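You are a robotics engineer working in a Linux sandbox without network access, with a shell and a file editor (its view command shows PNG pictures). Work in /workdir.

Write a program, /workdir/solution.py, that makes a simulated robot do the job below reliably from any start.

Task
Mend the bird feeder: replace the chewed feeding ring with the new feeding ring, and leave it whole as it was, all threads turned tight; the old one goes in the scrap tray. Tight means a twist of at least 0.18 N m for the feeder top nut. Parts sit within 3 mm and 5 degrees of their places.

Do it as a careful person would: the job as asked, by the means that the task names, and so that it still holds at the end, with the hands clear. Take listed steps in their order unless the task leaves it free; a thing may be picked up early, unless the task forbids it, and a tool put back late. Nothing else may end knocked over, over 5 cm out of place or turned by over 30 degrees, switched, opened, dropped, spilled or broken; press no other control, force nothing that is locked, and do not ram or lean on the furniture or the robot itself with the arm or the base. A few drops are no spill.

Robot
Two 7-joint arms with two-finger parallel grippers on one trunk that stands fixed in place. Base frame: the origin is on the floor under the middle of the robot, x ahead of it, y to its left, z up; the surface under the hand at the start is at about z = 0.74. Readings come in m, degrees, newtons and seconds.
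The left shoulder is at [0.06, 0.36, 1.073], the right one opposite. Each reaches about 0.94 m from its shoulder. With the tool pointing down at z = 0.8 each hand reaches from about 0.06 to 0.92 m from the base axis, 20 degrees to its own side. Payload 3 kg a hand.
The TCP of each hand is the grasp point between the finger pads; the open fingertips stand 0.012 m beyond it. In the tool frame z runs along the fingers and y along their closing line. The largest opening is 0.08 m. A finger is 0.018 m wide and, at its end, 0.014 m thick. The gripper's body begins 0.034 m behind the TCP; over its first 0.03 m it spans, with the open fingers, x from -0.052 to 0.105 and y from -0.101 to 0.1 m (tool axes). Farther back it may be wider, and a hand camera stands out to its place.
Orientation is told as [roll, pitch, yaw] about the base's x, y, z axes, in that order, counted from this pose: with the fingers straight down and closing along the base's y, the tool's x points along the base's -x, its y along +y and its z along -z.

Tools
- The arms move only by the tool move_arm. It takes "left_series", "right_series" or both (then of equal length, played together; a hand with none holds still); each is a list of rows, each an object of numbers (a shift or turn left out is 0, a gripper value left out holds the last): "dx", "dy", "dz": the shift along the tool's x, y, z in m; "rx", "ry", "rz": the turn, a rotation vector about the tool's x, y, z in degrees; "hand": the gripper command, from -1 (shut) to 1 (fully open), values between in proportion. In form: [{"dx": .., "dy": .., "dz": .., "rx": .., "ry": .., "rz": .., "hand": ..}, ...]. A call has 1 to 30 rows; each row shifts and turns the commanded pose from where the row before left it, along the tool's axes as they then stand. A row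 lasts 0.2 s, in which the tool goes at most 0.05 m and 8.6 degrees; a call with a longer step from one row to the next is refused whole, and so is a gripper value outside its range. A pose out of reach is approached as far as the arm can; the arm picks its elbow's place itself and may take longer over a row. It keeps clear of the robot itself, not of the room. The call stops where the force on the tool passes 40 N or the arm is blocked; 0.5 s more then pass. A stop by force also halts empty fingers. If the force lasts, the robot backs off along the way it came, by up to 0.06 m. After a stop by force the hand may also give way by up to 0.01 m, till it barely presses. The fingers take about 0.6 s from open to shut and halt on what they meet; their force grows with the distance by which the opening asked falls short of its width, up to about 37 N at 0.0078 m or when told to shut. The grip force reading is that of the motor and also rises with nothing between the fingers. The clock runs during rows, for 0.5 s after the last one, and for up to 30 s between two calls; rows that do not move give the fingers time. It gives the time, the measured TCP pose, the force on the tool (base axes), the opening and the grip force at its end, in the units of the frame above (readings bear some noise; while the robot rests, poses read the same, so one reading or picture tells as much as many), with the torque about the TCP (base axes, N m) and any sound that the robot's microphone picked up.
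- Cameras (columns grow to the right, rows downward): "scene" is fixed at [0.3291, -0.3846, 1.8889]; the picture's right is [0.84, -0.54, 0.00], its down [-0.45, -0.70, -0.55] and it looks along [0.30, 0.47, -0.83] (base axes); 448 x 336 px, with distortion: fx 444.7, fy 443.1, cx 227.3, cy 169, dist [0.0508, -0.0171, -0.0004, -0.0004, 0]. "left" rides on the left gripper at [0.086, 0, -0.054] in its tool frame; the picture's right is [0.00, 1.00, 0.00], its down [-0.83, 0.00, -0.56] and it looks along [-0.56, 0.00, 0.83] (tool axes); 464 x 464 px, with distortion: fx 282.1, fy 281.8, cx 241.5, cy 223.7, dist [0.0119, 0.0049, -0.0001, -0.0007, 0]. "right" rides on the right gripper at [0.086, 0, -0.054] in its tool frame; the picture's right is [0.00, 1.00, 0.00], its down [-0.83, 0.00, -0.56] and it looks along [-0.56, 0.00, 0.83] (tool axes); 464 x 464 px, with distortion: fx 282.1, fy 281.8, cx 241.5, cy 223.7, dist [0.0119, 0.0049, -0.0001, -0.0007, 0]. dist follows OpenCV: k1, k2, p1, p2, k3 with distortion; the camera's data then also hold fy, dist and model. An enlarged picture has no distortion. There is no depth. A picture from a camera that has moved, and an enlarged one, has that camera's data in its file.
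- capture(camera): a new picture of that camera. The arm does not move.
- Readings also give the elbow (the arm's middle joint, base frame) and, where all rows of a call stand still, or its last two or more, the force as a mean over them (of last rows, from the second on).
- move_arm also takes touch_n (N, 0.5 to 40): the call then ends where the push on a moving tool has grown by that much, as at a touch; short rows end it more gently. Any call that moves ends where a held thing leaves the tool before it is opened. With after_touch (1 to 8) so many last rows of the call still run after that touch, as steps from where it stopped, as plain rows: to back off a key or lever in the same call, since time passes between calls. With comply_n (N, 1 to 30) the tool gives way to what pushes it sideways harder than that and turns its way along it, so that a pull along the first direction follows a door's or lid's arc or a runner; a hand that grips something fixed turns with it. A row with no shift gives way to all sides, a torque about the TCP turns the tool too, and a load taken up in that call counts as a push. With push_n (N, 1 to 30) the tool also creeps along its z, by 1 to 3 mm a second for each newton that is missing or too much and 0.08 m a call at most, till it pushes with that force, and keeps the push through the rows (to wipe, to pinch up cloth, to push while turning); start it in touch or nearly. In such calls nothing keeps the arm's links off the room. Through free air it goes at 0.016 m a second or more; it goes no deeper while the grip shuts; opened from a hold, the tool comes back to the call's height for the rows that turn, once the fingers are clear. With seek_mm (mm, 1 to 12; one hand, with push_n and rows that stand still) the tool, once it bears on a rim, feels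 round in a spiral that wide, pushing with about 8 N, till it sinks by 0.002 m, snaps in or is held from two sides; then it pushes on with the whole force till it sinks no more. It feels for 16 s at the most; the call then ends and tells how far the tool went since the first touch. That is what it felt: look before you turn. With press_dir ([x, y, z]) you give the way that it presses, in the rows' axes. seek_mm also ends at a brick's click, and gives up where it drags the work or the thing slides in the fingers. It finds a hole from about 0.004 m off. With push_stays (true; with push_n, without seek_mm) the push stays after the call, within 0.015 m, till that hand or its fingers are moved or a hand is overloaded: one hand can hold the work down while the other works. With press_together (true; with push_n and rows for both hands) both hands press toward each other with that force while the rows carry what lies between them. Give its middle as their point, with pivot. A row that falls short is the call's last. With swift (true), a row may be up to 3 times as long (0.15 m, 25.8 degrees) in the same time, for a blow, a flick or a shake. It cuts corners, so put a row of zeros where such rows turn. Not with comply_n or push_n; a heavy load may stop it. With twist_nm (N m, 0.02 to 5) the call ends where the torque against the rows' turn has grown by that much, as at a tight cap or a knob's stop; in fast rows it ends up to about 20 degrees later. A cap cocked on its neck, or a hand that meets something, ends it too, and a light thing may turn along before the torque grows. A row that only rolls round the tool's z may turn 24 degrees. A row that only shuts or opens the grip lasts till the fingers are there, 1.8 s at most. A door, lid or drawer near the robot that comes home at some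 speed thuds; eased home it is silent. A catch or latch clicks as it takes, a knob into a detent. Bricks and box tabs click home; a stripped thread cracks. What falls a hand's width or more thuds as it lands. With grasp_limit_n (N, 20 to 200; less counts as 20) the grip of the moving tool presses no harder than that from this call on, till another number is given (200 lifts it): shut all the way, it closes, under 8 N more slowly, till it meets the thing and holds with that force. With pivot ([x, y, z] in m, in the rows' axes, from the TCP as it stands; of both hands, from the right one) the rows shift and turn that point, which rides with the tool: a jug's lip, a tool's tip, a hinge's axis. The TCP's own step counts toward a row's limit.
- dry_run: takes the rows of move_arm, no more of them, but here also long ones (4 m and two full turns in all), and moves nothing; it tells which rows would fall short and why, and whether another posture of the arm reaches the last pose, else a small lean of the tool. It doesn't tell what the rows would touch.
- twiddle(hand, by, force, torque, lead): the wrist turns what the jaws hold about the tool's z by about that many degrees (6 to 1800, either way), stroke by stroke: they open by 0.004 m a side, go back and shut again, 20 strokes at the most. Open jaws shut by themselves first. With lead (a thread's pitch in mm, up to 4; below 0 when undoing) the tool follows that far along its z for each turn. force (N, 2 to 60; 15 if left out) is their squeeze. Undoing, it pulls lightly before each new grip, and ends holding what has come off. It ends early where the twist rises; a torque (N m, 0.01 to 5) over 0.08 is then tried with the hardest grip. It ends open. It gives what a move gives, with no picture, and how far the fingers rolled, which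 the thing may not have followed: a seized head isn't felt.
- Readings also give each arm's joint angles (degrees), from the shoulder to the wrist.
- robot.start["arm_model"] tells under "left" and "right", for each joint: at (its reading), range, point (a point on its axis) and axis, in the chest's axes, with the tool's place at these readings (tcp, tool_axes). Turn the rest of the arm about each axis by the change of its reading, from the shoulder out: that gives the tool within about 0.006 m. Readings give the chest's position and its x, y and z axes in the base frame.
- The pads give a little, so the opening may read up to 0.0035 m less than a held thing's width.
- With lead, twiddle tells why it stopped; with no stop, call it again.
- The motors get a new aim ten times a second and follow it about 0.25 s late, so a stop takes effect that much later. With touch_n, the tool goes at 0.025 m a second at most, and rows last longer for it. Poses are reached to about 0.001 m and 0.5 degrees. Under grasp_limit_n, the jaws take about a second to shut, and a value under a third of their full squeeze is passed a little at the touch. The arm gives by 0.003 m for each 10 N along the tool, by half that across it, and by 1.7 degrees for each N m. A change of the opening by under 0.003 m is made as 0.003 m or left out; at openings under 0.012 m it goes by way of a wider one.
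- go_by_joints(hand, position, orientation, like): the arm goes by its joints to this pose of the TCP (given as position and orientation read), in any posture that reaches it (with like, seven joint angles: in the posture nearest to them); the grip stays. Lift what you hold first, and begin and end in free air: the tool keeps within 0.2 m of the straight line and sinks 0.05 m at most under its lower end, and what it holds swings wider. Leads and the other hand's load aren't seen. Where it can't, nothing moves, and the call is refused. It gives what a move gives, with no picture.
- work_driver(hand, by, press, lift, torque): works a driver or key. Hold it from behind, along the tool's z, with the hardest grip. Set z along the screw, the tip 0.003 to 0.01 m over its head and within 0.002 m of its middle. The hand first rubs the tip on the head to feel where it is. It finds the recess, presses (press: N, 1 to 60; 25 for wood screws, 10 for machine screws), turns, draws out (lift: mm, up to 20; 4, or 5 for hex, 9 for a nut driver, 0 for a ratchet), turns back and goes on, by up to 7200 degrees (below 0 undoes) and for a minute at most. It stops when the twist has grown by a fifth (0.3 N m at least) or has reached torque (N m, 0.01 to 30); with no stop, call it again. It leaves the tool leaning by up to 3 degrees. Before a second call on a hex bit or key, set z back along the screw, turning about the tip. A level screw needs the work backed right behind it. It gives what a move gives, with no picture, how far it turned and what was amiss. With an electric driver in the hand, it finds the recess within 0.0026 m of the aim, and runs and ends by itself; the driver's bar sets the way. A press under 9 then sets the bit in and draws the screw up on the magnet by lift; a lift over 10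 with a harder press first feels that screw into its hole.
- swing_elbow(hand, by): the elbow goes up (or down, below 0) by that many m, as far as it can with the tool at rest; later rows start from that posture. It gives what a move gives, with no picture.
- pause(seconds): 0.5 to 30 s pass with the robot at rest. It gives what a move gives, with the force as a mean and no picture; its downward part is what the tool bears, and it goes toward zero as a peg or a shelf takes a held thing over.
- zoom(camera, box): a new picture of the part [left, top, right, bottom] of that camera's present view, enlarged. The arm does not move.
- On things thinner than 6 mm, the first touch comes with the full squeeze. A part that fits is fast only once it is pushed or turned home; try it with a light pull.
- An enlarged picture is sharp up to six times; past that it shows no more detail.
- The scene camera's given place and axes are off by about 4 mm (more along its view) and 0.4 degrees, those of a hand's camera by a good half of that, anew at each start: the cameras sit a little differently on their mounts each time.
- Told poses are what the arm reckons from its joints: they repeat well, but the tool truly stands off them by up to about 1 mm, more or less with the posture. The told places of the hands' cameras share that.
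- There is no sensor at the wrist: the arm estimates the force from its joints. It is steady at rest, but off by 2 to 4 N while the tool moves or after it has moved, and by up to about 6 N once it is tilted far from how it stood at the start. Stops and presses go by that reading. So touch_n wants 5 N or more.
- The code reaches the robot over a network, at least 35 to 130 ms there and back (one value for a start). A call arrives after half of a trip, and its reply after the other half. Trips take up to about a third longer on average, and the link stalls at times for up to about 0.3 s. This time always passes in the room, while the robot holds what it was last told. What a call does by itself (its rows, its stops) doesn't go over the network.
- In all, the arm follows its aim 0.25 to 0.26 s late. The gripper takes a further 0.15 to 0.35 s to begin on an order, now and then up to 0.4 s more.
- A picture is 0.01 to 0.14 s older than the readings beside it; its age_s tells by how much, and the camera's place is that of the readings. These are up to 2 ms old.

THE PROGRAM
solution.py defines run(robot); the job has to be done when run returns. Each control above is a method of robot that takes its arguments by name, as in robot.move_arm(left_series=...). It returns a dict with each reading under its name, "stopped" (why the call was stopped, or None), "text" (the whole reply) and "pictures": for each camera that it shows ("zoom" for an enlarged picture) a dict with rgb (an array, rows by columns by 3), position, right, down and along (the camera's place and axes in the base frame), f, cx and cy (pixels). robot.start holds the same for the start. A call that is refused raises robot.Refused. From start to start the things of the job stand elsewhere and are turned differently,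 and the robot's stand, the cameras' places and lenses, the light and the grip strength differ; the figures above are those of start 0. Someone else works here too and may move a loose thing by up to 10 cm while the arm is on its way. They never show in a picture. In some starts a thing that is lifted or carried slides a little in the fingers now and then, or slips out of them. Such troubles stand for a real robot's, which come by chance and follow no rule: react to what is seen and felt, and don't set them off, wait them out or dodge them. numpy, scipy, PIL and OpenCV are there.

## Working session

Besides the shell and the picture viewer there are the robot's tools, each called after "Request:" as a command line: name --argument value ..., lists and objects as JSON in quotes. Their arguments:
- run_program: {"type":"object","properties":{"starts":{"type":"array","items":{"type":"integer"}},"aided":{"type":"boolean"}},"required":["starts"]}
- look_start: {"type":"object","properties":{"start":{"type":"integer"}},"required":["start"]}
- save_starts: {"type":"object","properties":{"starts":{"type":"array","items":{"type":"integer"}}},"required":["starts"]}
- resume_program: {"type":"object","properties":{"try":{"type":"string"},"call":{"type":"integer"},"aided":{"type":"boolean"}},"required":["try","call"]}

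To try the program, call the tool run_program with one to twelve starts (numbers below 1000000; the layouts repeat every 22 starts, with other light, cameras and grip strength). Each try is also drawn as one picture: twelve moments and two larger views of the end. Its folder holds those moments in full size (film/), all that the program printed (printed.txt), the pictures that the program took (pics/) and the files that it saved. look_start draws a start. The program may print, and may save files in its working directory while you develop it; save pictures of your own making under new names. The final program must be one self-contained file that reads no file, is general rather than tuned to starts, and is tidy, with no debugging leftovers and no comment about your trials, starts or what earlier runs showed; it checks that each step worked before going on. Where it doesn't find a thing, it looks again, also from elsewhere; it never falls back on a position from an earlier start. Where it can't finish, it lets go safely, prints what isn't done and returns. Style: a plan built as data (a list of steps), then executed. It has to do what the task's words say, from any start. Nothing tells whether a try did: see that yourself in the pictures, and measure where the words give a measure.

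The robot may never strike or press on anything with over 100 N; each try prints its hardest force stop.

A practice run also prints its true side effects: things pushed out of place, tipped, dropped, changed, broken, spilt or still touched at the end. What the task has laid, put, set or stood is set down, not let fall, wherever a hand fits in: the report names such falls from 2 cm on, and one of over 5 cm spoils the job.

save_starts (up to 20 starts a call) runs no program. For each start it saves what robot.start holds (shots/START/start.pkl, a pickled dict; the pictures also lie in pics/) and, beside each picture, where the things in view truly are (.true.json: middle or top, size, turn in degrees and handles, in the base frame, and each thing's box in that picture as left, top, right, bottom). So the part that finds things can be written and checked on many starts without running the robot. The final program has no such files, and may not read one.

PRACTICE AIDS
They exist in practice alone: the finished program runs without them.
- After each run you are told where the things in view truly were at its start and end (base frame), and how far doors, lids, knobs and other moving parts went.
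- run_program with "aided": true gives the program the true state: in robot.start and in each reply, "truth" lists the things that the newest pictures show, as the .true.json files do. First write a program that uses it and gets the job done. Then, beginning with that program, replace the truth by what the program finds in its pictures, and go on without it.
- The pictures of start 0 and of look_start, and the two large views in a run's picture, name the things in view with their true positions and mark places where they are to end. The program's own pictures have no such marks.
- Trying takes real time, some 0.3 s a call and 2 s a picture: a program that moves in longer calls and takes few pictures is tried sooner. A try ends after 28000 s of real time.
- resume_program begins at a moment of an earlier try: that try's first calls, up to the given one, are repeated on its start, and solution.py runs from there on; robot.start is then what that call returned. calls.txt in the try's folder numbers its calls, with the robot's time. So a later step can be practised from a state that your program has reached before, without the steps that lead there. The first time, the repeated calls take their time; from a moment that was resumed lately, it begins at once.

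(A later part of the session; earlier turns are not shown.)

```bash
cd /workdir/dev; cat src/30_vision.py src/35_table.py
```

```text
# ---------------------------------------------------------------- pictures

def camera_pose(picture):
    axes = np.column_stack([picture[k] for k in ('right', 'down', 'along')])
    return Pose(np.array(picture['position'], float), Rotation.from_matrix(axes).as_matrix())


def project(lens, local):
    """Pixels of points given in a camera's axes."""
    x, y = np.moveaxis(local[..., :2] / np.maximum(local[..., 2:], 1e-3), -1, 0)
    if lens.get('dist') is not None:
        k1, k2, p1, p2, _ = lens['dist']
        r2 = np.minimum(x * x + y * y, 2.0)
        gain = 1 + k1 * r2 + k2 * r2 * r2
        x, y = (x * gain + 2 * p1 * x * y + p2 * (r2 + 2 * x * x),
                y * gain + 2 * p2 * x * y + p1 * (r2 + 2 * y * y))
    return np.stack([lens['cx'] + lens['f'] * x, lens['cy'] + lens.get('fy', lens['f']) * y], -1)


def sample(image, pixels):
    """The picture's values at pixels of any array shape."""
    flat = pixels.reshape(-1, 2).astype(np.float32)
    padded = np.resize(flat, (len(flat) // 2000 + 1, 2000, 2))
    values = cv2.remap(image, padded, None, cv2.INTER_LINEAR, borderMode=cv2.BORDER_REPLICATE)
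    return values.reshape(-1, *image.shape[2:])[:len(flat)].reshape(*pixels.shape[:-1], *image.shape[2:])


def in_gripper(points, opening):
    """Which points, in the tool's axes, lie in the fingers or the palm."""
    x, y, z = np.moveaxis(points, -1, 0)
    y, back = np.abs(y) - opening / 2, np.maximum(0, -z - 0.006)
    finger = (np.abs(x) < 0.0115 + 0.2 * back) & (z < 0.0135) & (y > 0.0003) & (y < 0.017 + 1.3 * back)
    return finger | ((z < -0.034) & (np.abs(x) < 0.025))


class View:
    """A picture with its camera's pose and, for a hand's camera, the gripper that may be in the way."""

    def __init__(self, picture, mount_error=None, tool=None, opening=0.0):
        self.lens, self.tool, self.opening = picture, tool, opening
        self.told = camera_pose(picture)
        self.camera = self.told.carry(mount_error or upright(0, 0, 0))
        self.rgb = np.ascontiguousarray(picture['rgb'], np.float32)
        self.tone = np.log(cv2.GaussianBlur(self.rgb, (0, 0), 0.8) + 25)
        self.hsv = cv2.cvtColor(cv2.GaussianBlur(self.rgb, (0, 0), 1.0) / 255, cv2.COLOR_RGB2HSV)
        self.fields = {}

    def pixels(self, points):
        return project(self.lens, self.camera.into(points))

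    def scale(self, point):
        """Pixels to the metre at a point."""
        return self.lens['f'] / max(0.03, self.camera.into(point)[2])

    def framed(self, pixels):
        return np.all((pixels > 3) & (pixels < np.array(self.rgb.shape[1::-1]) - 4), axis=-1)

    def unhidden(self, points, things):
        """Which points neither the things nor the gripper hide."""
        rays = points[:, None] + unit(self.camera.p - points)[:, None] * np.arange(0.001, 0.15, 0.0012)[:, None]
        ahead = self.camera.into(rays)[..., 2] > 0
        hit = np.zeros(ahead.shape, bool)
        for shape, pose in things:
            hit |= shape.blocks(pose.into(rays))
        free = ~(hit & ahead).any(1)
        return free & self.past_gripper(points) if self.tool else free

    def past_gripper(self, points):
        reach = np.minimum(np.linalg.norm(points - self.camera.p, axis=1)[:, None], np.arange(0.06, 0.14, 0.003))
        rays = self.camera.p + unit(points - self.camera.p)[:, None] * reach[..., None]
        return ~in_gripper(self.tool.into(rays), self.opening).any(1)

    def is_colour(self, colour):
        (h0, h1), (s0, s1), (v0, v1) = COLOURS[colour]
        h, s, v = np.moveaxis(self.hsv, -1, 0)
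        return (((h - h0) % 360 <= h1 - h0) & (s >= s0) & (s <= s1) & (v >= v0) & (v <= v1)).astype(np.float32)

    def share(self, colour, points, unseen=0):
        """For each row of points, the share of those in the picture that have the colour."""
        pixels = self.pixels(points)
        seen = self.framed(pixels)
        count = seen.sum(-1)
        return np.where(count >= 6, (sample(self.is_colour(colour), pixels) * seen).sum(-1) / (count + 1e-9), unseen)

    def on_wood(self, shape, spots):
        """The share of bare table round a thing that would stand at each of the spots."""
        return self.share('wood', spots[:, None] + around(shape.radius + 0.035, 0.0, np.arange(24) * np.pi / 12))

    def edge_field(self, blur):
        """Edge direction (as a doubled angle) times a strength that levels off at 1."""
        blur = round(max(0.3, blur), 1)
        if blur not in self.fields:
            gy, gx = np.gradient(cv2.GaussianBlur(self.tone, (0, 0), blur), axis=(0, 1))
            xx, yy, xy = (gx * gx).sum(2), (gy * gy).sum(2), (gx * gy).sum(2)
            floor = 4 * np.median(xx + yy) + (0.012 / max(1.0, blur)) ** 2
            self.fields[blur] = np.dstack([xx - yy, 2 * xy]) / (xx + yy + floor)[..., None]
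        return self.fields[blur]

    def outline(self, model, others):
        """The visible edge points of placed shapes, and their normals in the picture."""
        points, tangents = [], []
        for shape, pose in model:
            p, t = shape.edges(pose.into(self.camera.p))
            points.append(pose.out(p))
            tangents.append(t @ pose.R.T)
        points, tangents = np.vstack(points), np.vstack(tangents)
        keep = self.unhidden(points, model + others)
        along = unit(self.pixels(points + 1e-4 * tangents) - self.pixels(points))
        return points[keep], along[keep, ::-1] * [1, -1]

    def nearest_edges(self, pixels, normals, reach):
        """For each pixel: how far along its normal the likeliest edge lies, and how clear it is."""
        steps = np.arange(-int(2 * reach) - 3, int(2 * reach) + 4) / 2
        line = pixels[:, None] + normals[:, None] * steps[:, None]
        aside = normals[:, None, ::-1] * [1.5, -1.5]
        profile = sum(sample(self.tone, line + k * aside) for k in (-1, 0, 1)) / 3
        slope = np.linalg.norm(profile[:, 2:] - profile[:, :-2], axis=2)
        left, mid, right = slope[:, :-2], slope[:, 1:-1], slope[:, 2:]
        steps = steps[2:-2]
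        clarity = mid ** 2 / (mid ** 2 + 0.04 ** 2) * ((mid >= left) & (mid > right))
        best = np.arange(len(pixels)), np.argmax(clarity * mid ** 0.3 * np.exp(-(steps / reach) ** 2), axis=1)
        bend = np.minimum(left[best] - 2 * mid[best] + right[best], -1e-9)
        return steps[best[1]] + np.clip((left[best] - right[best]) / bend, -1, 1) / 4, clarity[best]


def placed(group, pose):
    """A group is a list of (shape, height over the group's foot); this gives each shape its pose."""
    return [(shape, pose.shifted(pose.axis * lift)) for shape, lift in group]


def scores(view, group, pose, others, offsets, step):
    """How well edges and colours bear out the group at each offset from a pose: (edges, colours)."""
    model = placed(group, pose)
    points, normals = view.outline(model, others)
    useful = view.framed(view.pixels(points + offsets[::len(offsets) // 30 + 1, None])).any(0)
    keep = np.flatnonzero(useful)[::useful.sum() // 140 + 1]
    pixels = view.pixels(points[keep] + offsets[:, None])
    nx, ny = normals[keep].T
    field = sample(view.edge_field(0.4 * step * view.scale(pose.p + UP * group[-1][1])), pixels)
    seen = view.framed(pixels)
    agree = (field[..., 0] * (nx * nx - ny * ny) + field[..., 1] * 2 * nx * ny) * seen
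    edges = agree.sum(1) / np.maximum(seen.sum(1), max(36, 0.5 * len(keep)))
    colours = np.ones(len(offsets))
    for shape, place in model:
        if shape.colour:
            skin = place.out(shape.skin(shape.radius / 3))
            skin = skin[view.unhidden(skin, model + others)]
            colours = np.minimum(colours, view.share(shape.colour, skin[::len(skin) // 40 + 1] + offsets[:, None], 1))
    return edges, colours


def fit(views, group, pose, others, slack, reach=0.002, calibrate=False):
    """Slide a group onto the edges in the views.

    slack: how far it may plausibly be off (level, in height, in lean, in yaw; m and degrees).
    With calibrate, the error of the camera's mount is fitted as well. Gives (pose, mount error).
    """
    level, height, lean, yaw = slack
    spread = np.r_[level, level, height, np.radians([lean, lean, yaw]),
                   np.array([0.003] * 3 + [0.005] * 3) * (1 if calibrate else 1e-6)]
    change = np.zeros(12)
    for shrink in (1, 0.6, 0.35, 0.2, 0.2):
        rows, gaps, clarities, widths = [], [], [], []
        for view in views:
            points, normals = view.outline(placed(group, pose), others)
            keep = view.framed(view.pixels(points))
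            points, normals = points[keep], normals[keep]
            if not len(points):
                continue
            pixels, local = view.pixels(points), view.camera.into(points)
            width = max(1.5, reach * shrink * view.scale(points.mean(0)))
            gap, clarity = view.nearest_edges(pixels, normals, width)
            pull = np.column_stack([((project(view.lens, local + 1e-5 * e) - pixels) * normals).sum(1) * 1e5
                                    for e in np.eye(3)])
            world = pull @ view.camera.R.T
            rows.append(np.hstack([world, np.cross(points - pose.p, world), -pull, -np.cross(local, pull)]))
            gaps.append(gap), clarities.append(clarity), widths.append(np.full(len(gap), width))
        if not rows:
            break
        rows, gaps, clarities, widths = np.vstack(rows) * spread, *map(np.concatenate, (gaps, clarities, widths))
        step = np.zeros(12)
        for soft in (1.0, 0.6, 0.4, 0.3):
            weight = clarities / (1 + ((gaps - rows @ step) / (soft * widths)) ** 2) ** 2 / (0.8 * widths) ** 2
            step = np.linalg.solve(rows.T @ (rows * weight[:, None]) + np.eye(12), rows.T @ (weight * gaps) - change)
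        change += step
        step *= spread
        pose = Pose(pose.p + step[:3], spin(step[3:6]) @ pose.R)
        for view in views:
            view.camera = view.camera.carry(Pose(step[6:9], spin(step[9:])))
    return pose, views[0].told.inverse().carry(views[0].camera)


def peaks(offsets, values, apart, count):
    """Indices of the best values that lie some way apart."""
    values, best = values.copy(), []
    while len(best) < count and np.isfinite(values).any():
        best.append(np.argmax(values))
        values[np.linalg.norm(offsets - offsets[best[-1]], axis=1) < apart] = -np.inf
    return best


def agreement(view, group, pose, others):
    """How well edges and colours bear out the group at a pose, each from 0 to 1."""
    return [values[0] for values in scores(view, group, pose, others, np.zeros((1, 3)), 0.0005)]


def locate(view, group, guesses, others, radius, slack):
    """The pose of the group within a radius of one of the guesses, or None."""
    size = max(shape.radius for shape, _ in group)
    step = min(max(radius / 14, 0.0005), size / 6, 0.006)
    offsets, rough = disc(radius, step), []
    for guess in guesses:
        edges, colours = scores(view, group, guess, others, offsets, step)
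        merit = edges + 0.5 * np.minimum(colours, 0.6)
        rough += [(merit[i], guess.shifted(offsets[i])) for i in peaks(offsets, merit, size / 2, 2)]
    rough.sort(key=lambda r: -r[0])
    best, best_merit = None, 0
    for merit, pose in rough[:3]:
        if merit < max(0.2, rough[0][0] - 0.15):
            break
        fine = max(step / 3, 0.0004)
        offsets = disc(5 * fine, fine)
        pose = pose.shifted(offsets[np.argmax(scores(view, group, pose, others, offsets, fine)[0])])
        pose = fit([view], group, pose, others, slack, min(0.002, size / 4))[0]
        edges, colours = agreement(view, group, pose, others)
        NOTE('locate', view, group, pose, others, edges, colours)
        merit = edges + 0.5 * min(colours, 0.6)
        if edges > group[0][0].least_edges and colours > 0.25 and merit > best_merit:
            best, best_merit = pose, merit
    return best


def likely_spots(view, shape, spots):
    """At which of the spots the shape's colour shows, best with bare wood round it."""
    inside = disc(0.8 * shape.radius, shape.radius / 3) + UP * shape.height / 2
    merit = view.share(shape.colour, spots[:, None] + inside) ** 0.5 * view.on_wood(shape, spots)
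    return [spots[i] for i in peaks(spots, merit, 0.07, 4) if merit[i] > 0.15]


def sift(mask, how, size):
    return cv2.morphologyEx(mask.astype(np.uint8), how, cv2.getStructuringElement(cv2.MORPH_ELLIPSE, (size, size)))


def patches(mask, least):
    """The connected patches of a mask that have at least so many cells."""
    count, labels, stats, _ = cv2.connectedComponentsWithStats(mask, connectivity=4)
    return [(labels == k).astype(np.uint8) for k in range(1, count) if stats[k, cv2.CC_STAT_AREA] >= least]


def hull(mask):
    return cv2.fillConvexPoly(np.zeros_like(mask), cv2.convexHull(cv2.findNonZero(mask)), 1)


class Table:
    """A map of the bare table top, and of whatever unknown things stand on it."""
    CELL, CORNER, CELLS = 0.005, np.array([0.2, -0.75]), (200, 310)
    TALL = 0.28

    def __init__(self, level, views, things):
        self.level = level
        spots = lattice(*(np.arange(n) * self.CELL + c for n, c in zip(self.CELLS, self.CORNER)), [level])
        # Floor and wall can pass for pale wood, so only full colour counts for the table's extent.
        top = hull(max(patches(self.wood(spots, views, things, 0.6), 1), key=np.sum))
        bare = self.wood(spots, views, things, 0.35) & top
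        unknown = np.zeros_like(top)
        for patch in patches(sift(top > bare, cv2.MORPH_OPEN, 11), 1):
            unknown |= hull(patch)
        self.to_edge = cv2.distanceTransform(np.uint8(bare > unknown), cv2.DIST_L2, 5) * self.CELL
        self.to_unknown = np.minimum(cv2.distanceTransform(1 - unknown, cv2.DIST_L2, 5), 200) * self.CELL
        self.top = top

    def wood(self, spots, views, things, fullness):
        """The cells that lie under a known thing or show as wood, in a large patch, in one of the views."""
        found = np.zeros(len(spots), bool)
        for view in views:
            mask, saturation = view.is_colour('wood') > 0, view.hsv[..., 1]
            mask &= saturation > fullness * np.percentile(np.append(saturation[mask], 0), 75)
            mask = sum(patches(sift(mask, cv2.MORPH_OPEN, 5), 0.04 * mask.size), np.zeros(mask.shape, np.float32))
            for shape, pose in things:
                outline = np.clip(view.pixels(pose.out(shape.skin(0.01))), -2000, 2000).astype(np.int32)
                cv2.fillConvexPoly(mask, cv2.convexHull(outline), 0)
            pixels = view.pixels(spots)
            found |= view.framed(pixels) & (view.camera.into(spots)[:, 2] > 0.05) & (sample(mask, pixels) > 0.5)
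        for shape, pose in things:
            found |= np.linalg.norm((spots - pose.p)[:, :2], axis=1) < shape.radius + 0.015
        return sift(sift(found.reshape(self.CELLS), cv2.MORPH_CLOSE, 7), cv2.MORPH_OPEN, 21)

    def spots(self, every):
        """Points on the table top, in every so many cells."""
        cells = np.argwhere(self.top[::every, ::every]) * every
        return np.column_stack([cells * self.CELL + self.CORNER, np.full(len(cells), self.level)])

    def cell(self, points):
        return tuple(np.clip(np.round((points[:, :2] - self.CORNER) / self.CELL), 0, np.array(self.CELLS) - 1)
                     .astype(int).T)

    def room(self, points):
        """How far points are from the nearest end of the bare top."""
        return self.to_edge[self.cell(points)]

    def distance(self, points):
        """How far points are from the unknown things, which are taken to be tall."""
        return np.hypot(self.to_unknown[self.cell(points)], np.maximum(0, points[:, 2] - self.level - self.TALL))
```

```bash
cd /workdir/dev; cat src/40_arms.py src/45_grips.py
```

```text
# ---------------------------------------------------------------- arms and hands

def tool_axes(yaw, tilt=0.0):
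    """Fingers down, then tilted with the camera going up, then turned about the vertical (degrees)."""
    return spin(UP * np.radians(yaw)) @ spin([0, np.radians(tilt), 0]) @ FINGERS_DOWN


def yaw_of(R, near):
    return near + (np.degrees(np.arctan2(-R[0, 1], R[1, 1])) - near + 180) % 360 - 180


class Stance(namedtuple('Stance', 'pose yaw')):
    """A pose of the tool, and its yaw counted through whole turns of the wrist."""

    def shifted(self, by):
        return Stance(self.pose.shifted(by), self.yaw)

    @property
    def standoff(self):
        """From where the open hand looks at a part and comes in to this stance."""
        return self.shifted(UP * 0.06 - self.pose.axis * [0.035, 0.035, 0])

    def toward(self, goal, share):
        """Part of the way to another stance. The wrist turns before it tilts, and rises before it turns back."""
        a, b = (spin(-UP * np.radians(s.yaw)) @ s.pose.R for s in (self, goal))
        eased = share ** 2 if b[2, 2] > a[2, 2] else 1 - (1 - share) ** 2
        yaw = self.yaw + share * (goal.yaw - self.yaw)
        R = spin(UP * np.radians(yaw)) @ a @ spin(eased * Rotation.from_matrix(a.T @ b).as_rotvec())
        return Stance(Pose(self.pose.p + share * (goal.pose.p - self.pose.p), R), yaw)


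def plain(x, y, z, yaw=0.0, tilt=0.0):
    return Stance(Pose(np.array([x, y, z], float), tool_axes(yaw, tilt)), yaw)


class Grip(namedtuple('Grip', 'tilt held width')):
    """A way to hold a part: the tool's tilt, the part's pose in the tool's axes, and the width held."""

    @staticmethod
    def standing(tilt, height, back, width):
        """With the tool's point that high over an upright part's foot, and that far behind its axis."""
        return Grip(tilt, Pose(np.array([back, 0, height]), tool_axes(0, tilt)).inverse(), width)

    def misfit(self, part, yaw):
        """The turn (a rotation vector) that the tool at that yaw needs to match the lean of the part."""
        axis = tool_axes(yaw, self.tilt) @ self.held.axis
        return unit(np.cross(axis, part.axis) + 1e-9) * angle(axis, part.axis)

    def stance(self, part, yaw):
        """The tool's stance when it holds the part at that pose."""
        R = spin(np.radians(self.misfit(part, yaw))) @ tool_axes(yaw, self.tilt)
        return Stance(Pose(part.p - R @ self.held.p, R), yaw_of(R, yaw))

    def like(self, other):
        return angle(self.held.axis, other.held.axis) < 12 and np.linalg.norm(self.held.p - other.held.p) < 0.008


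def box(xs, ys, zs):
    points = lattice(*(np.linspace(lo, hi, int((hi - lo) / 0.02) + 2) for lo, hi in (xs, ys, zs)))
    return points[np.any((points == points.min(0)) | (points == points.max(0)), axis=1)]


PALM = np.vstack([box((-0.021, 0.021), (-0.102, 0.102), (-0.107, -0.036)),
                  box((-0.052, -0.028), (-0.02, 0.02), (-0.085, -0.049)),
                  box((0.072, 0.109), (-0.013, 0.013), (-0.087, -0.053)),
                  *(around(0.048, z, CIRCLE) for z in np.arange(-0.11, -0.25, -0.03))])
BALL = unit(box((-0.01, 0.015), (-0.01, 0.015), (-0.01, 0.015)) - 0.0025)


def hand_points(opening):
    finger = np.vstack([box((-0.009, 0.009), (0, 0.014), (-0.008, 0.012)),
                        box((-0.011, 0.011), (0.008, 0.027), (-0.036, -0.025))]) + [0, opening / 2, 0]
    return np.vstack([PALM, finger, finger * [1, -1, 1]])


class Arm:
    """The arm's joint model, to tell what it can reach."""

    def __init__(self, start, name):
        model = start['arm_model'][name]
        chest = Pose(np.array(start['chest position']), np.array(start['chest axes']).T)
        self.zero = np.radians(model['at'])
        self.low, self.high = np.radians(model['range']).T
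        self.points, self.axes = chest.out(model['point']), unit(np.array(model['axis']) @ chest.R.T)
        self.tool = chest.carry(Pose(np.array(model['tcp']), Rotation.from_matrix(model['tool_axes']).as_matrix().T))
        self.home = Stance(self.tool, yaw_of(self.tool.R, 0))

    def forward(self, angles):
        frame, points, axes = upright(0, 0, 0), [], []
        for point, axis, R in zip(self.points, self.axes, spin(self.axes * (angles - self.zero)[:, None])):
            points.append(frame.out(point)), axes.append(frame.R @ axis)
            frame = frame.carry(Pose(point - R @ point, R))
        return frame.carry(self.tool), np.array(points), np.array(axes)

    def may_reach(self, point):
        """A quick test that a point on the table lies comfortably within the arm's range."""
        return 0.38 < np.linalg.norm((point - self.points[0])[:2]) < 0.73

    def reach(self, stance):
        """(Least room to a joint limit in degrees, points on the wrist and forearm), or None if out of reach."""
        angles, middle, half = self.zero, (self.low + self.high) / 2, (self.high - self.low) / 2
        for k in range(1, 33):
            goal = self.home.toward(stance, min(1, k / 16)).pose
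            tool, points, axes = self.forward(angles)
            error = np.r_[goal.p - tool.p, 0.3 * Rotation.from_matrix(goal.R @ tool.R.T).as_rotvec()]
            jacobian = np.vstack([np.cross(axes, tool.p - points).T, 0.3 * axes.T])
            inverse = jacobian.T @ np.linalg.inv(jacobian @ jacobian.T + 3e-4 * np.eye(6))
            ease = (np.eye(7) - inverse @ jacobian) @ (-0.3 * ((angles - middle) / half) ** 5) * (k < 26)
            angles = np.clip(angles + np.clip(inverse @ error + ease, -0.5, 0.5), self.low, self.high)
        if np.linalg.norm(error) > 0.001:
            return None
        room = np.degrees(np.minimum(angles - self.low, self.high - angles).min())
        forearm = points[4] + np.array([0, 0.25, 0.5])[:, None] * (points[3] - points[4])
        centres = np.vstack([forearm, points[4] + 0.06 * axes[5], points[4] - 0.06 * axes[5]])
        return room, (centres[:, None] + 0.065 * BALL).reshape(-1, 3)


class Dropped(Trouble):
    """The part has left the fingers."""


class Hand:
    """One hand: its moves, its camera and what it holds."""

    def __init__(self, robot, name):
        self.robot, self.name, self.side = robot, name, 1 if name == 'left' else -1
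        self.arm = Arm(robot.start, name)
        self.part = self.grip = self.mount_error = None
        self.aim = self.arm.home
        self.read(robot.start)
        self.aim = self.stance
        self.lens = robot.start['pictures'][name]
        self.mount = self.pose.inverse().carry(camera_pose(self.lens))

    def read(self, reply):
        R = Rotation.from_euler('xyz', reply[self.name + '_orientation'], degrees=True).as_matrix() @ FINGERS_DOWN
        self.pose = Pose(np.array(reply[self.name + '_position']), R)
        self.stance = Stance(self.pose, yaw_of(R, self.aim.yaw))
        self.opening = reply[self.name + '_gripper_width']
        self.force = np.array(reply[self.name + '_contact_force'])
        self.torque = np.array(reply[self.name + '_wrist_torque'])
        self.roll = reply[self.name + '_joint angles'][6]

    @property
    def load(self):
        """The pose of the part that the hand holds."""
        return self.pose.carry(self.grip.held)

    def points(self):
        """Points on the hand and on what it holds, in the tool's axes."""
        load = [self.grip.held.out(SHAPES[self.part].skin(0.015))] if self.part else []
        return np.vstack([hand_points(self.opening), *load])

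    def play(self, rows, end, **options):
        """Run rows that lead to a stance. True if a touch or a twist, as asked for, ended them early."""
        start, roll = self.stance.yaw, self.roll
        reply = self.robot.move_arm(**{self.name + '_series': rows}, **options)
        stopped, self.aim = reply['stopped'] or '', end
        self.read(reply)
        if stopped:
            self.stance = Stance(self.pose, yaw_of(self.pose.R, start + self.roll - roll))
        NOTE('move', self, reply, options)
        askew = np.degrees(Rotation.from_matrix(end.pose.R.T @ self.pose.R).magnitude())
        short = np.linalg.norm(end.pose.p - self.pose.p)
        if stopped or short > 0.002 or askew > 1.5:
            self.aim = self.stance
        if self.part and ('left the tool' in stopped or self.opening < 0.6 * self.grip.width):
            raise Dropped(f'the {self.part} slipped out of the fingers')
        if stopped and not options:
            raise Trouble(f'the {self.name} arm was stopped: {stopped}')
        if not stopped and 'push_n' not in options and (short > 0.015 or askew > 10):
            raise Trouble(f'the {self.name} arm does not reach')
        return bool(stopped)

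    def go(self, *stances, step=0.04, turn=8.0, **options):
        """Move through stances in steps of that size (m, degrees). True if stopped by a touch or a twist."""
        way = [self.aim]
        for goal in stances:
            start, count = way[-1], 1
            while True:
                leg = [start.toward(goal, k / count) for k in range(count + 1)]
                moves = [self.row(a, b) for a, b in zip(leg, leg[1:])]
                excess = max(max(np.linalg.norm(m[:3]) / step, np.linalg.norm(m[3:]) / turn) for m in moves)
                excess = max(excess, abs(goal.yaw - start.yaw) / count / turn)
                if excess <= 1.001:
                    break
                count = max(count + 1, int(count * excess))
            way += leg[1:]
        way.append(way[-1])
        for first in range(0, len(way) - 1, 30):
            part = way[first:first + 31]
            rows = [dict(zip(('dx', 'dy', 'dz', 'rx', 'ry', 'rz'), self.row(a, b).tolist()))
                    for a, b in zip(part, part[1:])]
            if self.play(rows, part[-1], **options):
                return True
        return False

    @staticmethod
    def row(a, b):
        move = a.pose.inverse().carry(b.pose)
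        return np.r_[move.p, Rotation.from_matrix(move.R).as_rotvec(degrees=True)]

    def corrected(self, goal):
        """The stance to aim for so that the tool, which lags its aim a little, comes to the goal."""
        return Stance(Pose(goal.pose.p + self.aim.pose.p - self.pose.p,
                           self.aim.pose.R @ self.pose.R.T @ goal.pose.R), goal.yaw)

    def settle(self, goal, within):
        """Come to a stance closely, from just above, since the joints stick in very small moves."""
        self.go(goal, step=0.02)
        for _ in range(4):
            miss = goal.pose.p - self.pose.p
            askew = np.degrees(Rotation.from_matrix(goal.pose.R.T @ self.pose.R).magnitude())
            if np.linalg.norm(miss[:2]) <= within and abs(miss[2]) < 0.0015 and askew < 0.7:
                return
            aim = self.corrected(goal)
            self.go(aim.shifted(UP * 0.006), aim, step=0.003)
        if np.linalg.norm(goal.pose.p - self.pose.p) > 0.004:
            raise Trouble(f'the {self.name} arm does not reach')

    def roll_to(self, yaw, rise=0.0, turn=22.0, **options):
        """Turn about the fingers' own axis, rising along it meanwhile."""
        by = yaw - self.aim.yaw
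        count = int(abs(by) / turn) + 1
        rows = [{'rz': -by / count, 'dz': -rise / count}] * count
        end = self.aim.pose.carry(Pose(-UP * rise, spin(-UP * np.radians(by))))
        return self.play(rows, Stance(end, yaw), **options)

    def feel_in(self, direction):
        """Press the part, which bears on a rim, that way and feel round for the opening."""
        self.play([{}] * 3, self.aim, push_n=7, seek_mm=3, press_dir=(direction @ self.pose.R).tolist())
        self.aim = self.stance

    def open(self, width=0.08):
        self.part = None
        self.play([{'hand': float(min(1, width / 0.04 - 1))}], self.aim)

    def shut(self, part, grip):
        self.play([{'hand': -1}], self.aim)
        if abs(self.opening - grip.width) > 0.004:
            raise Trouble(f'the fingers did not get the {part}')
        self.part, self.grip = part, grip

    def look(self, points=None):
        """A picture of the hand's camera, enlarged on the points if there are any."""
        if points is None:
            picture = self.robot.capture(camera=self.name)['pictures'][self.name]
        else:
            size = np.array(self.lens['rgb'].shape[1::-1])
            pixels = project(self.lens, self.pose.carry(self.mount).into(points))
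            half = np.clip(np.ptp(pixels, axis=0).max() / 2 + 10, size.min() / 12, size.min() / 2)
            centre = np.clip((pixels.min(0) + pixels.max(0)) / 2, half, size - half)
            frame = [int(v) for v in (*(centre - half), *(centre + half))]
            picture = self.robot.zoom(camera=self.name, box=frame)['pictures']['zoom']
        return View(picture, self.mount_error, self.pose, self.opening)


# ---------------------------------------------------------------- grips

# The rod stands too tall for a hand over the rings and the tube, so these are held from the side.
GRIPS = {
    'nut': Grip.standing(0, 0.014, 0, 0.0255),
    'roof': Grip.standing(0, 0.0365, 0, 0.0245),
    'collar': Grip.standing(0, 0.0195, 0, 0.0525),
    'tube': Grip.standing(65, 0.063, 0.0035, 0.047),
    'old ring': Grip.standing(65, 0.036, 0.0035, 0.0555),
    'new ring': Grip.standing(65, 0.036, 0.0035, 0.0555),
}
RING_FROM_ABOVE = Grip.standing(0, 0.026, 0, 0.0555)
# Where along its axis a loose part is taken when its usual grip cannot be had.
WAIST = {'nut': 0.012, 'roof': 0.0365, 'collar': 0.014, 'tube': 0.055, 'old ring': 0.028, 'new ring': 0.028}


def landing(name, grip):
    """How to put down a part held like that so that it stands, or else comes nearest to standing.

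    Gives (the degrees by which it falls short of that, a grip whose part is the spot on the table).
    """
    shape, hand, options = SHAPES[name], hand_points(grip.width + 0.014), []
    corners = grip.held.out(shape.corners())
    for tilt in range(-25, 66):
        R = tool_axes(0, tilt)
        lean, foot, lowest = angle(R @ grip.held.axis, UP), np.min(corners @ R[2]), np.min(hand @ R[2])
        rest = 0 if lean < 25 else 90 if abs(lean - 90) < 10 else 180
        spot = R @ grip.held.out(UP * shape.height / 2) * [1, 1, 0] + UP * min(foot, lowest)
        cost = rest + abs(lean - rest) + 4000 * max(0, foot - lowest)
        options.append((cost, Grip(tilt, Pose(-spot, R).inverse(), grip.width)))
    return min(options, key=lambda option: option[0])


def any_grips(name):
    """Grips across a loose part, however it lies, with those first after which it can be stood up."""
    shape, width, grips = SHAPES[name], GRIPS[name].width, []
    for lean, tilt in itertools.product((0, -90, 90, 180), (0, -25, 25, 48, 65)):
        part = shape.resting(lean)
        waist = part.out(UP * WAIST[name])
        for rise in np.arange(0, 0.005 if lean % 180 else shape.height - waist[2] + 0.003, 0.001):
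            tool = Pose(waist + UP * rise, tool_axes(0, tilt))
            hand = tool.out(hand_points(width + 0.01))
            if hand[:, 2].min() > 0.002 and shape.distance(part.into(hand)).min() > 0:
                grips.append(Grip(tilt, tool.inverse().carry(part), width))
                break
    return sorted(grips, key=lambda grip: round(landing(name, grip)[0] / 20))
```

```bash
cd /workdir/dev; cat src/50_bench.py
```

```text
# ---------------------------------------------------------------- the bench: what is where

LOOKOUTS = [(0.42, 0.42), (0.62, 0.40), (0.60, 0.14), (0.42, 0.16)]
REST = (0.36, 0.46)
# From where a part is seen all round: yaws to choose from, tilt, height over the part's middle.
SIDES = [((-100, -130, -70), 0, 0.135), ((-10, -35, 15), 0, 0.095), ((75, 50, 95), 0, 0.095), ((110, 90, 70), 50, 0.125)]
# How far a guess may be off, as `fit` takes it.
STANDING, FALLEN = (0.01, 0.003, 1.5, 10), (0.01, 0.005, 8, 8)
CLOSE_UP, IN_HAND = (0.003, 0.002, 1.0, 3), (0.003, 0.003, 2.5, 1)

Approach = namedtuple('Approach', 'merit hand grip stance')


class Bench:
    """Finds the things, keeps track of them, and plans where hands and parts have room."""

    def __init__(self, robot):
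        self.robot = robot
        self.hands = [Hand(robot, 'left'), Hand(robot, 'right')]
        self.level, self.table = 0.74, None
        self.stack = ['dish', 'rod', 'old ring', 'tube', 'collar', 'roof', 'nut']
        self.at = {}

    # -- what is known

    def things(self, without=()):
        poses = {**self.at, **{hand.part: hand.load for hand in self.hands if hand.part}}
        return [(SHAPES[name], pose) for name, pose in poses.items() if name not in without]

    def seat(self, name):
        dish = self.at['dish']
        return Pose(dish.out(UP * SEAT[name]), dish.R)

    def middle(self, name, pose=None):
        return (pose or self.at[name]).out(UP * SHAPES[name].height / 2)

    def members(self, name):
        return list(self.stack) if name == 'dish' else [name]

    def group(self, name):
        if name != 'dish':
            return [(SHAPES[name], 0.0)]
        shown = [n for n in self.stack if n in ('dish', 'rod') or n in self.stack[-2:]]
        return [(SHAPES[n], self.at['dish'].into(self.at[n].p)[2] if n in self.at else SEAT[n]) for n in shown]

    def note(self, name, pose):
        """Record where a thing was seen; the dish takes its stack along. Gives how far it is from the record."""
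        if pose.lean < 0.8:
            pose = Pose(pose.p, spin(UP * np.arctan2(pose.R[1, 0], pose.R[0, 0])))
        old = self.at.get(name)
        if name == 'dish':
            for n in self.stack[1:]:
                self.at[n] = pose.carry(old.inverse().carry(self.at[n]) if old else upright(0, 0, SEAT[n]))
        self.at[name] = pose
        return np.linalg.norm(pose.p - old.p) if old else np.inf

    # -- looking

    def lookout(self, hand, x, y):
        self.travel(hand, plain(x, y * hand.side, self.level + 0.32))
        return hand.look()

    def scene(self):
        return View(self.robot.capture(camera='scene')['pictures']['scene'])

    def guesses(self, name, points, lean=180):
        """The poses, up to a lean, that a thing may have on the table under one of the points, or on the rod."""
        rests = [rest for rest in SHAPES[name].rests() if rest.lean <= lean + 1]
        poses = [rest.shifted([x, y, self.level]) for x, y, _ in points for rest in rests]
        return poses + [self.seat(name)] if name in GRIPS and name in self.at else poses

    def spot_in(self, view, name, lean=180):
        """Look for a thing anywhere on the table. Gives (how clearly it shows, its pose), or None."""
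        shape, group, others = SHAPES[name], self.group(name), self.things(self.members(name))
        spots = likely_spots(view, shape, self.table.spots(2)) if shape.colour else []
        if name in self.at:
            spots += list(self.middle(name) + disc(0.01 if spots else 0.2, 0.07))
        pose = locate(view, group, self.guesses(name, spots, lean), others, 0.05, STANDING)
        rival = self.at.get({'dish': 'tray', 'tray': 'dish'}.get(name))
        if not pose or rival and np.linalg.norm(pose.p - rival.p) < 0.1:
            return None
        return agreement(view, group, pose, others)[0], pose

    def support(self, name, pose, sightings):
        """How clearly the sightings, taken together, show a thing at that place."""
        apart = [np.linalg.norm(self.middle(name, other) - self.middle(name, pose)) for _, other in sightings]
        return sum((clarity - 0.2) * max(0, 1 - (d / 0.03) ** 2) for (clarity, _), d in zip(sightings, apart))

    def survey(self):
        """Find the feeder, the new ring and the tray, and map the table."""
        views = []
        for hand in self.hands:
            hand.go(hand.stance.shifted(UP * max(0, self.level + 0.3 - hand.pose.p[2])))
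        for hand in self.hands[::-1]:
            self.clear_for(hand)
            views += [self.lookout(hand, *spot) for spot in LOOKOUTS]
        self.rest(self.hands[0])
        self.table, scene = Table(self.level, views, []), self.scene()
        for name in ('dish', 'new ring', 'tray'):
            for lean in (0, 180):
                sightings = [s for s in (self.spot_in(view, name, lean) for view in [*views, scene]) if s]
                if any(self.support(name, pose, sightings) > 0.6 for _, pose in sightings):
                    break
            if not sightings:
                raise Trouble(f'the {name} is nowhere to be seen')
            self.note(name, max(sightings, key=lambda s: self.support(name, s[1], sightings))[1])
            NOTE('found', self, name, len(sightings), round(self.support(name, self.at[name], sightings), 2))
        self.table = Table(self.level, views, self.things())
        NOTE('map', self)
        self.hands.sort(key=lambda h: -h.side * (self.at['dish'].p[1] + self.at['new ring'].p[1]))

    def search(self, hand, name):
        """Find a thing that is not where it was. A part is then examined; the rest has to show clearly, or twice."""
        last, sightings = self.at[name], []
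        for view in self.views_for(hand, self.middle(name)):
            sighting = self.spot_in(view, name)
            NOTE('sighted', self, name, sighting)
            if not sighting:
                continue
            sightings.append(sighting)
            self.note(name, sighting[1])
            if name in GRIPS:
                if any(self.examine(h, name) for h in self.hands if not h.part):
                    return
            elif self.support(name, sighting[1], sightings) > SHAPES[name].least_edges + 0.05:
                return
            self.note(name, last)
        if name in GRIPS or not sightings:
            raise Trouble(f'the {name} is nowhere to be seen')
        self.note(name, max(sightings, key=lambda s: s[0])[1])

    def views_for(self, hand, point):
        """Ever more views: from here, from over the point, from the lookouts, and from the scene camera."""
        yield hand.look()
        for stance in self.viewpoints(hand, point, 0.26)[::4][:2]:
            self.clear_for(hand)
            self.travel(hand, stance)
            yield hand.look()
        for other in sorted(self.hands, key=lambda h: -h.side * point[1]):
            if not other.part:
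                for x, y in sorted(LOOKOUTS, key=lambda s: np.hypot(point[0] - s[0], point[1] - s[1] * other.side)):
                    self.clear_for(other)
                    yield self.lookout(other, x, y)
            self.rest(other)
        yield self.scene()

    def viewpoints(self, hand, point, height):
        """Stances at a height over the table from which the camera looks down on a point, the handiest first."""
        tilt = hand.grip.tilt if hand.part else 0
        yaws = sorted(self.yaws(hand, tilt)[::2], key=lambda yaw: abs(yaw - hand.aim.yaw))
        stances = [plain(*point[:2], self.level + height, yaw, tilt) for yaw in yaws]
        stances = [s.shifted(s.pose.R[:, 0] * [-0.03, -0.03, 0]) for s in stances]
        return [s for s in stances if self.can_stand(hand, s)]

    def close_up(self, hand, name, radius=0.008):
        """Measure a thing where it is thought to be. Gives how far off it was, or None if it is not there."""
        guess, group = self.at[name], self.group(name)
        view = hand.look(np.vstack([pose.out(shape.skin(0.01)) for shape, pose in placed(group, guess)]))
        pose = locate(view, group, [guess], self.things(self.members(name)), radius, CLOSE_UP)
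        NOTE('seen', self, name, pose)
        return self.note(name, pose) if pose else None

    def inspect(self, hand):
        """Measure how the part sits in the fingers. Gives its pose."""
        name = hand.part
        view = hand.look(np.vstack([hand.load.out(SHAPES[name].skin(0.01)) - UP * sag for sag in (0, 0.005)]))
        for sags, tilts in (((-0.002, 0, 0.002, 0.005), (0,)), (np.arange(-0.006, 0.02, 0.003), (-16, -8, 0, 8, 16))):
            guesses = [hand.pose.carry(Pose(np.zeros(3), spin([0, np.radians(tilt), 0]))).carry(hand.grip.held)
                       .shifted(-UP * sag) for sag in sags for tilt in tilts]
            pose = locate(view, self.group(name), guesses, self.things([name]), 0.004, IN_HAND)
            NOTE('held', self, hand, pose)
            if pose:
                hand.grip = hand.grip._replace(held=hand.pose.inverse().carry(pose))
                return pose
        raise Trouble(f'the {name} does not show between the fingers')

    def views_round(self, hand, name):
        """Close views of a part from several sides; none if the hand cannot get to enough of them."""
        middle, stances = self.middle(name), []
        inward = unit((hand.arm.points[0] - middle) * [1, 1, 0])
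        for yaws, tilt, height in SIDES:
            choice = [plain(*middle + UP * (height + rise) + inward * back, yaw * hand.side, tilt)
                      for back, rise, yaw in itertools.product((0, 0.05, 0.1), (0, 0.06), yaws)]
            choice = (s.shifted(s.pose.axis * [-0.08, -0.08, 0]) for s in choice)
            stances += itertools.islice((s for s in choice if self.can_stand(hand, s)), 1)
        if len(stances) < 3:
            return []
        self.clear_for(hand)
        views = []
        for stance in stances:
            self.travel(hand, stance)
            views.append(hand.look(middle + around(SHAPES[name].size + 0.02, 0.0, CIRCLE)))
        return views

    def examine(self, hand, name):
        """Measure a part from several sides. False if it is not there.

        The first time, this also tells how the hand's camera really sits on its mount.
        """
        shape, group, others, mounted = SHAPES[name], self.group(name), self.things([name]), name in self.stack
        views, slack = self.views_round(hand, name), STANDING if mounted else FALLEN
        guesses = [self.at[name].shifted(UP * lift) for lift in (-0.008, -0.004, 0, 0.004, 0.008)]
        guesses += [] if mounted else self.guesses(name, [self.middle(name)])
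        seen = [p for p in (locate(view, group, guesses, others, 0.025, slack) for view in views) if p]
        if len(seen) < 2:
            return False
        middle, results = np.median([self.middle(name, p) for p in seen], axis=0), []
        leans = [p.R for p in seen] + [p.R * [1, -1, -1] for p in seen if 180 in shape.leans and not mounted]
        for k, R in enumerate(leans):
            if all(angle(R[:, 2], other[:, 2]) > 10 for other in leans[:k]):
                pose, trial = Pose(middle - R[:, 2] * shape.height / 2, R), [copy.copy(view) for view in views]
                for reach in (0.01, 0.005, 0.002):
                    pose, error = fit(trial, group, pose, others, slack, min(reach, shape.radius / 3), not hand.mount_error)
                results.append((np.sort([agreement(view, group, pose, others)[0] for view in trial]), pose, error))
        clarities, pose, error = max(results, key=lambda result: result[0].mean())
        NOTE('examined', self, name, hand, results, pose, error, views)
        if clarities[-3] < 0.4:
            return False
        hand.mount_error = error
        if mounted:
            self.note('dish', pose.carry(self.at[name].inverse()).carry(self.at['dish']))
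        else:
            self.note(name, pose)
            if pose.lean < 35 and np.linalg.norm(self.at['dish'].into(self.middle(name))[:2]) < 0.02:
                self.stack.append(name)
        return True

    def measure_feeder(self):
        if not self.examine(self.hands[0], 'roof'):
            self.search(self.hands[0], 'dish')
            raise Trouble('the feeder is not where it was')
        dish = self.at['dish']
        self.level = self.table.level = dish.p[2] - SHAPES['dish'].resting(dish.lean).p[2]

    # -- room to move

    def gap(self, points, without=()):
        """How near points come to the known things."""
        return min([0.06] + [shape.distance(pose.into(points)).min() for shape, pose in self.things(without)
                             if np.linalg.norm(points[:, :2] - pose.p[:2], axis=1).min() < shape.radius + 0.1])

    def clearance(self, points, without=()):
        return min(self.gap(points, without), self.table.distance(points).min())

    def rest(self, hand):
        if np.linalg.norm(hand.pose.p[:2] - np.array(REST) * [1, hand.side]) > 0.03:
            yaw, tilt = (110 * hand.side, hand.grip.tilt) if hand.part and hand.grip.tilt > 45 else (0, 0)
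            self.travel(hand, plain(REST[0], REST[1] * hand.side, self.level + 0.3, yaw, tilt))

    def clear_for(self, hand):
        for other in self.hands:
            if other is not hand:
                self.rest(other)

    def travel(self, hand, goal):
        """Go to a stance, over the known things on the way and round the unknown ones."""
        points = hand.points()
        for detour in (0, 0.04, 0.08, 0.12):
            route = [hand.aim, *[hand.aim.toward(goal, 0.5).shifted([-detour, 0, 0])] * (detour > 0), goal]
            poses = [a.toward(b, k / 14).pose for a, b in zip(route, route[1:]) for k in range(15)]
            room = [self.table.distance(pose.out(points)).min() if self.table else 1 for pose in poses]
            if min(room) > min(0.025, room[0], room[-1]) - 0.006:
                break
        way = np.vstack([pose.out(points) - UP * pose.p[2] for pose in poses])
        height = max(min(hand.aim.pose.p[2], goal.pose.p[2]), self.level + 0.02 - way[:, 2].min())
        while height < self.level + 0.3 and self.gap(way + UP * height, [hand.part]) < 0.025:
            height += 0.01
        route = [s.shifted(UP * max(0, height - s.pose.p[2])) for s in route] + [goal]
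        hand.go(*(b for a, b in zip([hand.aim, *route], route) if np.abs(hand.row(a, b)).max() > 1e-6),
                step=0.035 if hand.part else 0.045)

    def yaws(self, hand, tilt):
        return np.arange(80, 150, 10) * hand.side if tilt > 45 else np.arange(-180, 100, 15)

    def in_reach(self, hand, stance, above):
        """Whether the arm gets to a stance with room for its wrist, and to a height above it."""
        reach = hand.arm.reach(stance)
        return bool(reach and reach[0] > 8 and reach[1][:, 2].min() > self.level + 0.015
                    and self.clearance(reach[1], [hand.part]) > 0.005 and hand.arm.reach(stance.shifted(UP * above)))

    def can_stand(self, hand, stance):
        """Whether the hand, with what it holds, can stand there in the free."""
        return (self.clearance(stance.pose.out(hand.points()), [hand.part]) > 0.015
                and self.in_reach(hand, stance, max(0.02, self.level + 0.26 - stance.pose.p[2])))

    def approach(self, hands, grip, pose, without, room=0.006, holding=False, also=None):
        """The best way for one of the hands to have a part at a pose in that grip (and pass a test), or None."""
        points, options = hand_points(grip.width + 0.014 if holding else 0.08), []
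        for rank, hand in enumerate(hands):
            for yaw in self.yaws(hand, grip.tilt):
                if np.linalg.norm(grip.misfit(pose, yaw)) > 35:
                    continue
                stance = grip.stance(pose, yaw)
                gap = min(self.clearance(s.pose.out(points), without) for s in (stance, stance.standoff))
                liked = 110 * hand.side if grip.tilt > 45 else 0
                if gap >= room and (holding or stance.pose.out(points)[:, 2].min() > self.level - 0.0005):
                    merit = min(gap, 0.03) - 0.0001 * abs(yaw - liked) - 0.02 * rank
                    options.append(Approach(merit, hand, grip, stance))
        for option in sorted(options, key=lambda o: -o.merit):
            above = max(0.1, self.level + 0.24 - option.stance.pose.p[2])
            if self.in_reach(option.hand, option.stance, above) and (not also or also(option.stance.yaw)):
                return option
        return None

    def lanes(self, name):
        """The room that hand and wrist will need to hold the rings and the tube from the side, as points."""
        hand, lanes = self.hands[0], [np.array([[0, 0, 9.0]])]
        needs = [('new ring', self.seat('new ring'), self.stack)] * ('new ring' not in self.stack)
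        needs += [(n, self.at[n], [n]) for n in ('new ring', 'tube') if n != name and n not in self.stack]
        for part, pose, without in needs:
            way = self.approach([hand], GRIPS[part], pose, [*without, name])
            if way:
                lanes += [s.pose.out(hand_points(0.08)) for s in (way.stance, way.stance.standoff)]
                lanes.append(hand.arm.reach(way.stance)[1])
        return np.vstack(lanes)

    def parking(self, hand, near, taker, avoid=()):
        """A free spot on the table, near a point, for the hand's part. The taker, a hand and a grip, gets at it there."""
        name = hand.part
        shape, lanes, spots = SHAPES[name], self.lanes(name), self.table.spots(4)
        short, grip = landing(name, hand.grip)
        room = self.table.room(spots)
        for thing, pose in self.things([name]):
            room = np.minimum(room, np.linalg.norm((spots - pose.p)[:, :2], axis=1) - thing.radius)
        for spot in avoid:
            room = np.minimum(room, np.linalg.norm(spots - spot, axis=1) - 0.03)
        room -= shape.radius if short < 45 else shape.size + 0.01
        cost = np.linalg.norm((spots - near)[:, :2], axis=1) - 2 * np.minimum(room, 0.06)
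        for margin, keep_clear in ((0.025, lanes), (0.012, lanes), (0.012, lanes[:1])):
            for spot in spots[room > margin][np.argsort(cost[room > margin])]:
                pose = upright(*spot)
                if (hand.arm.may_reach(spot) and taker[0].arm.may_reach(spot)
                        and shape.distance(pose.into(keep_clear)).min() > margin
                        and self.approach([hand], grip, pose, [name], margin, holding=True)
                        and self.approach([taker[0]], taker[1], pose, [name], margin)):
                    return pose
        raise Trouble(f'there is no free spot for the {name}')
```

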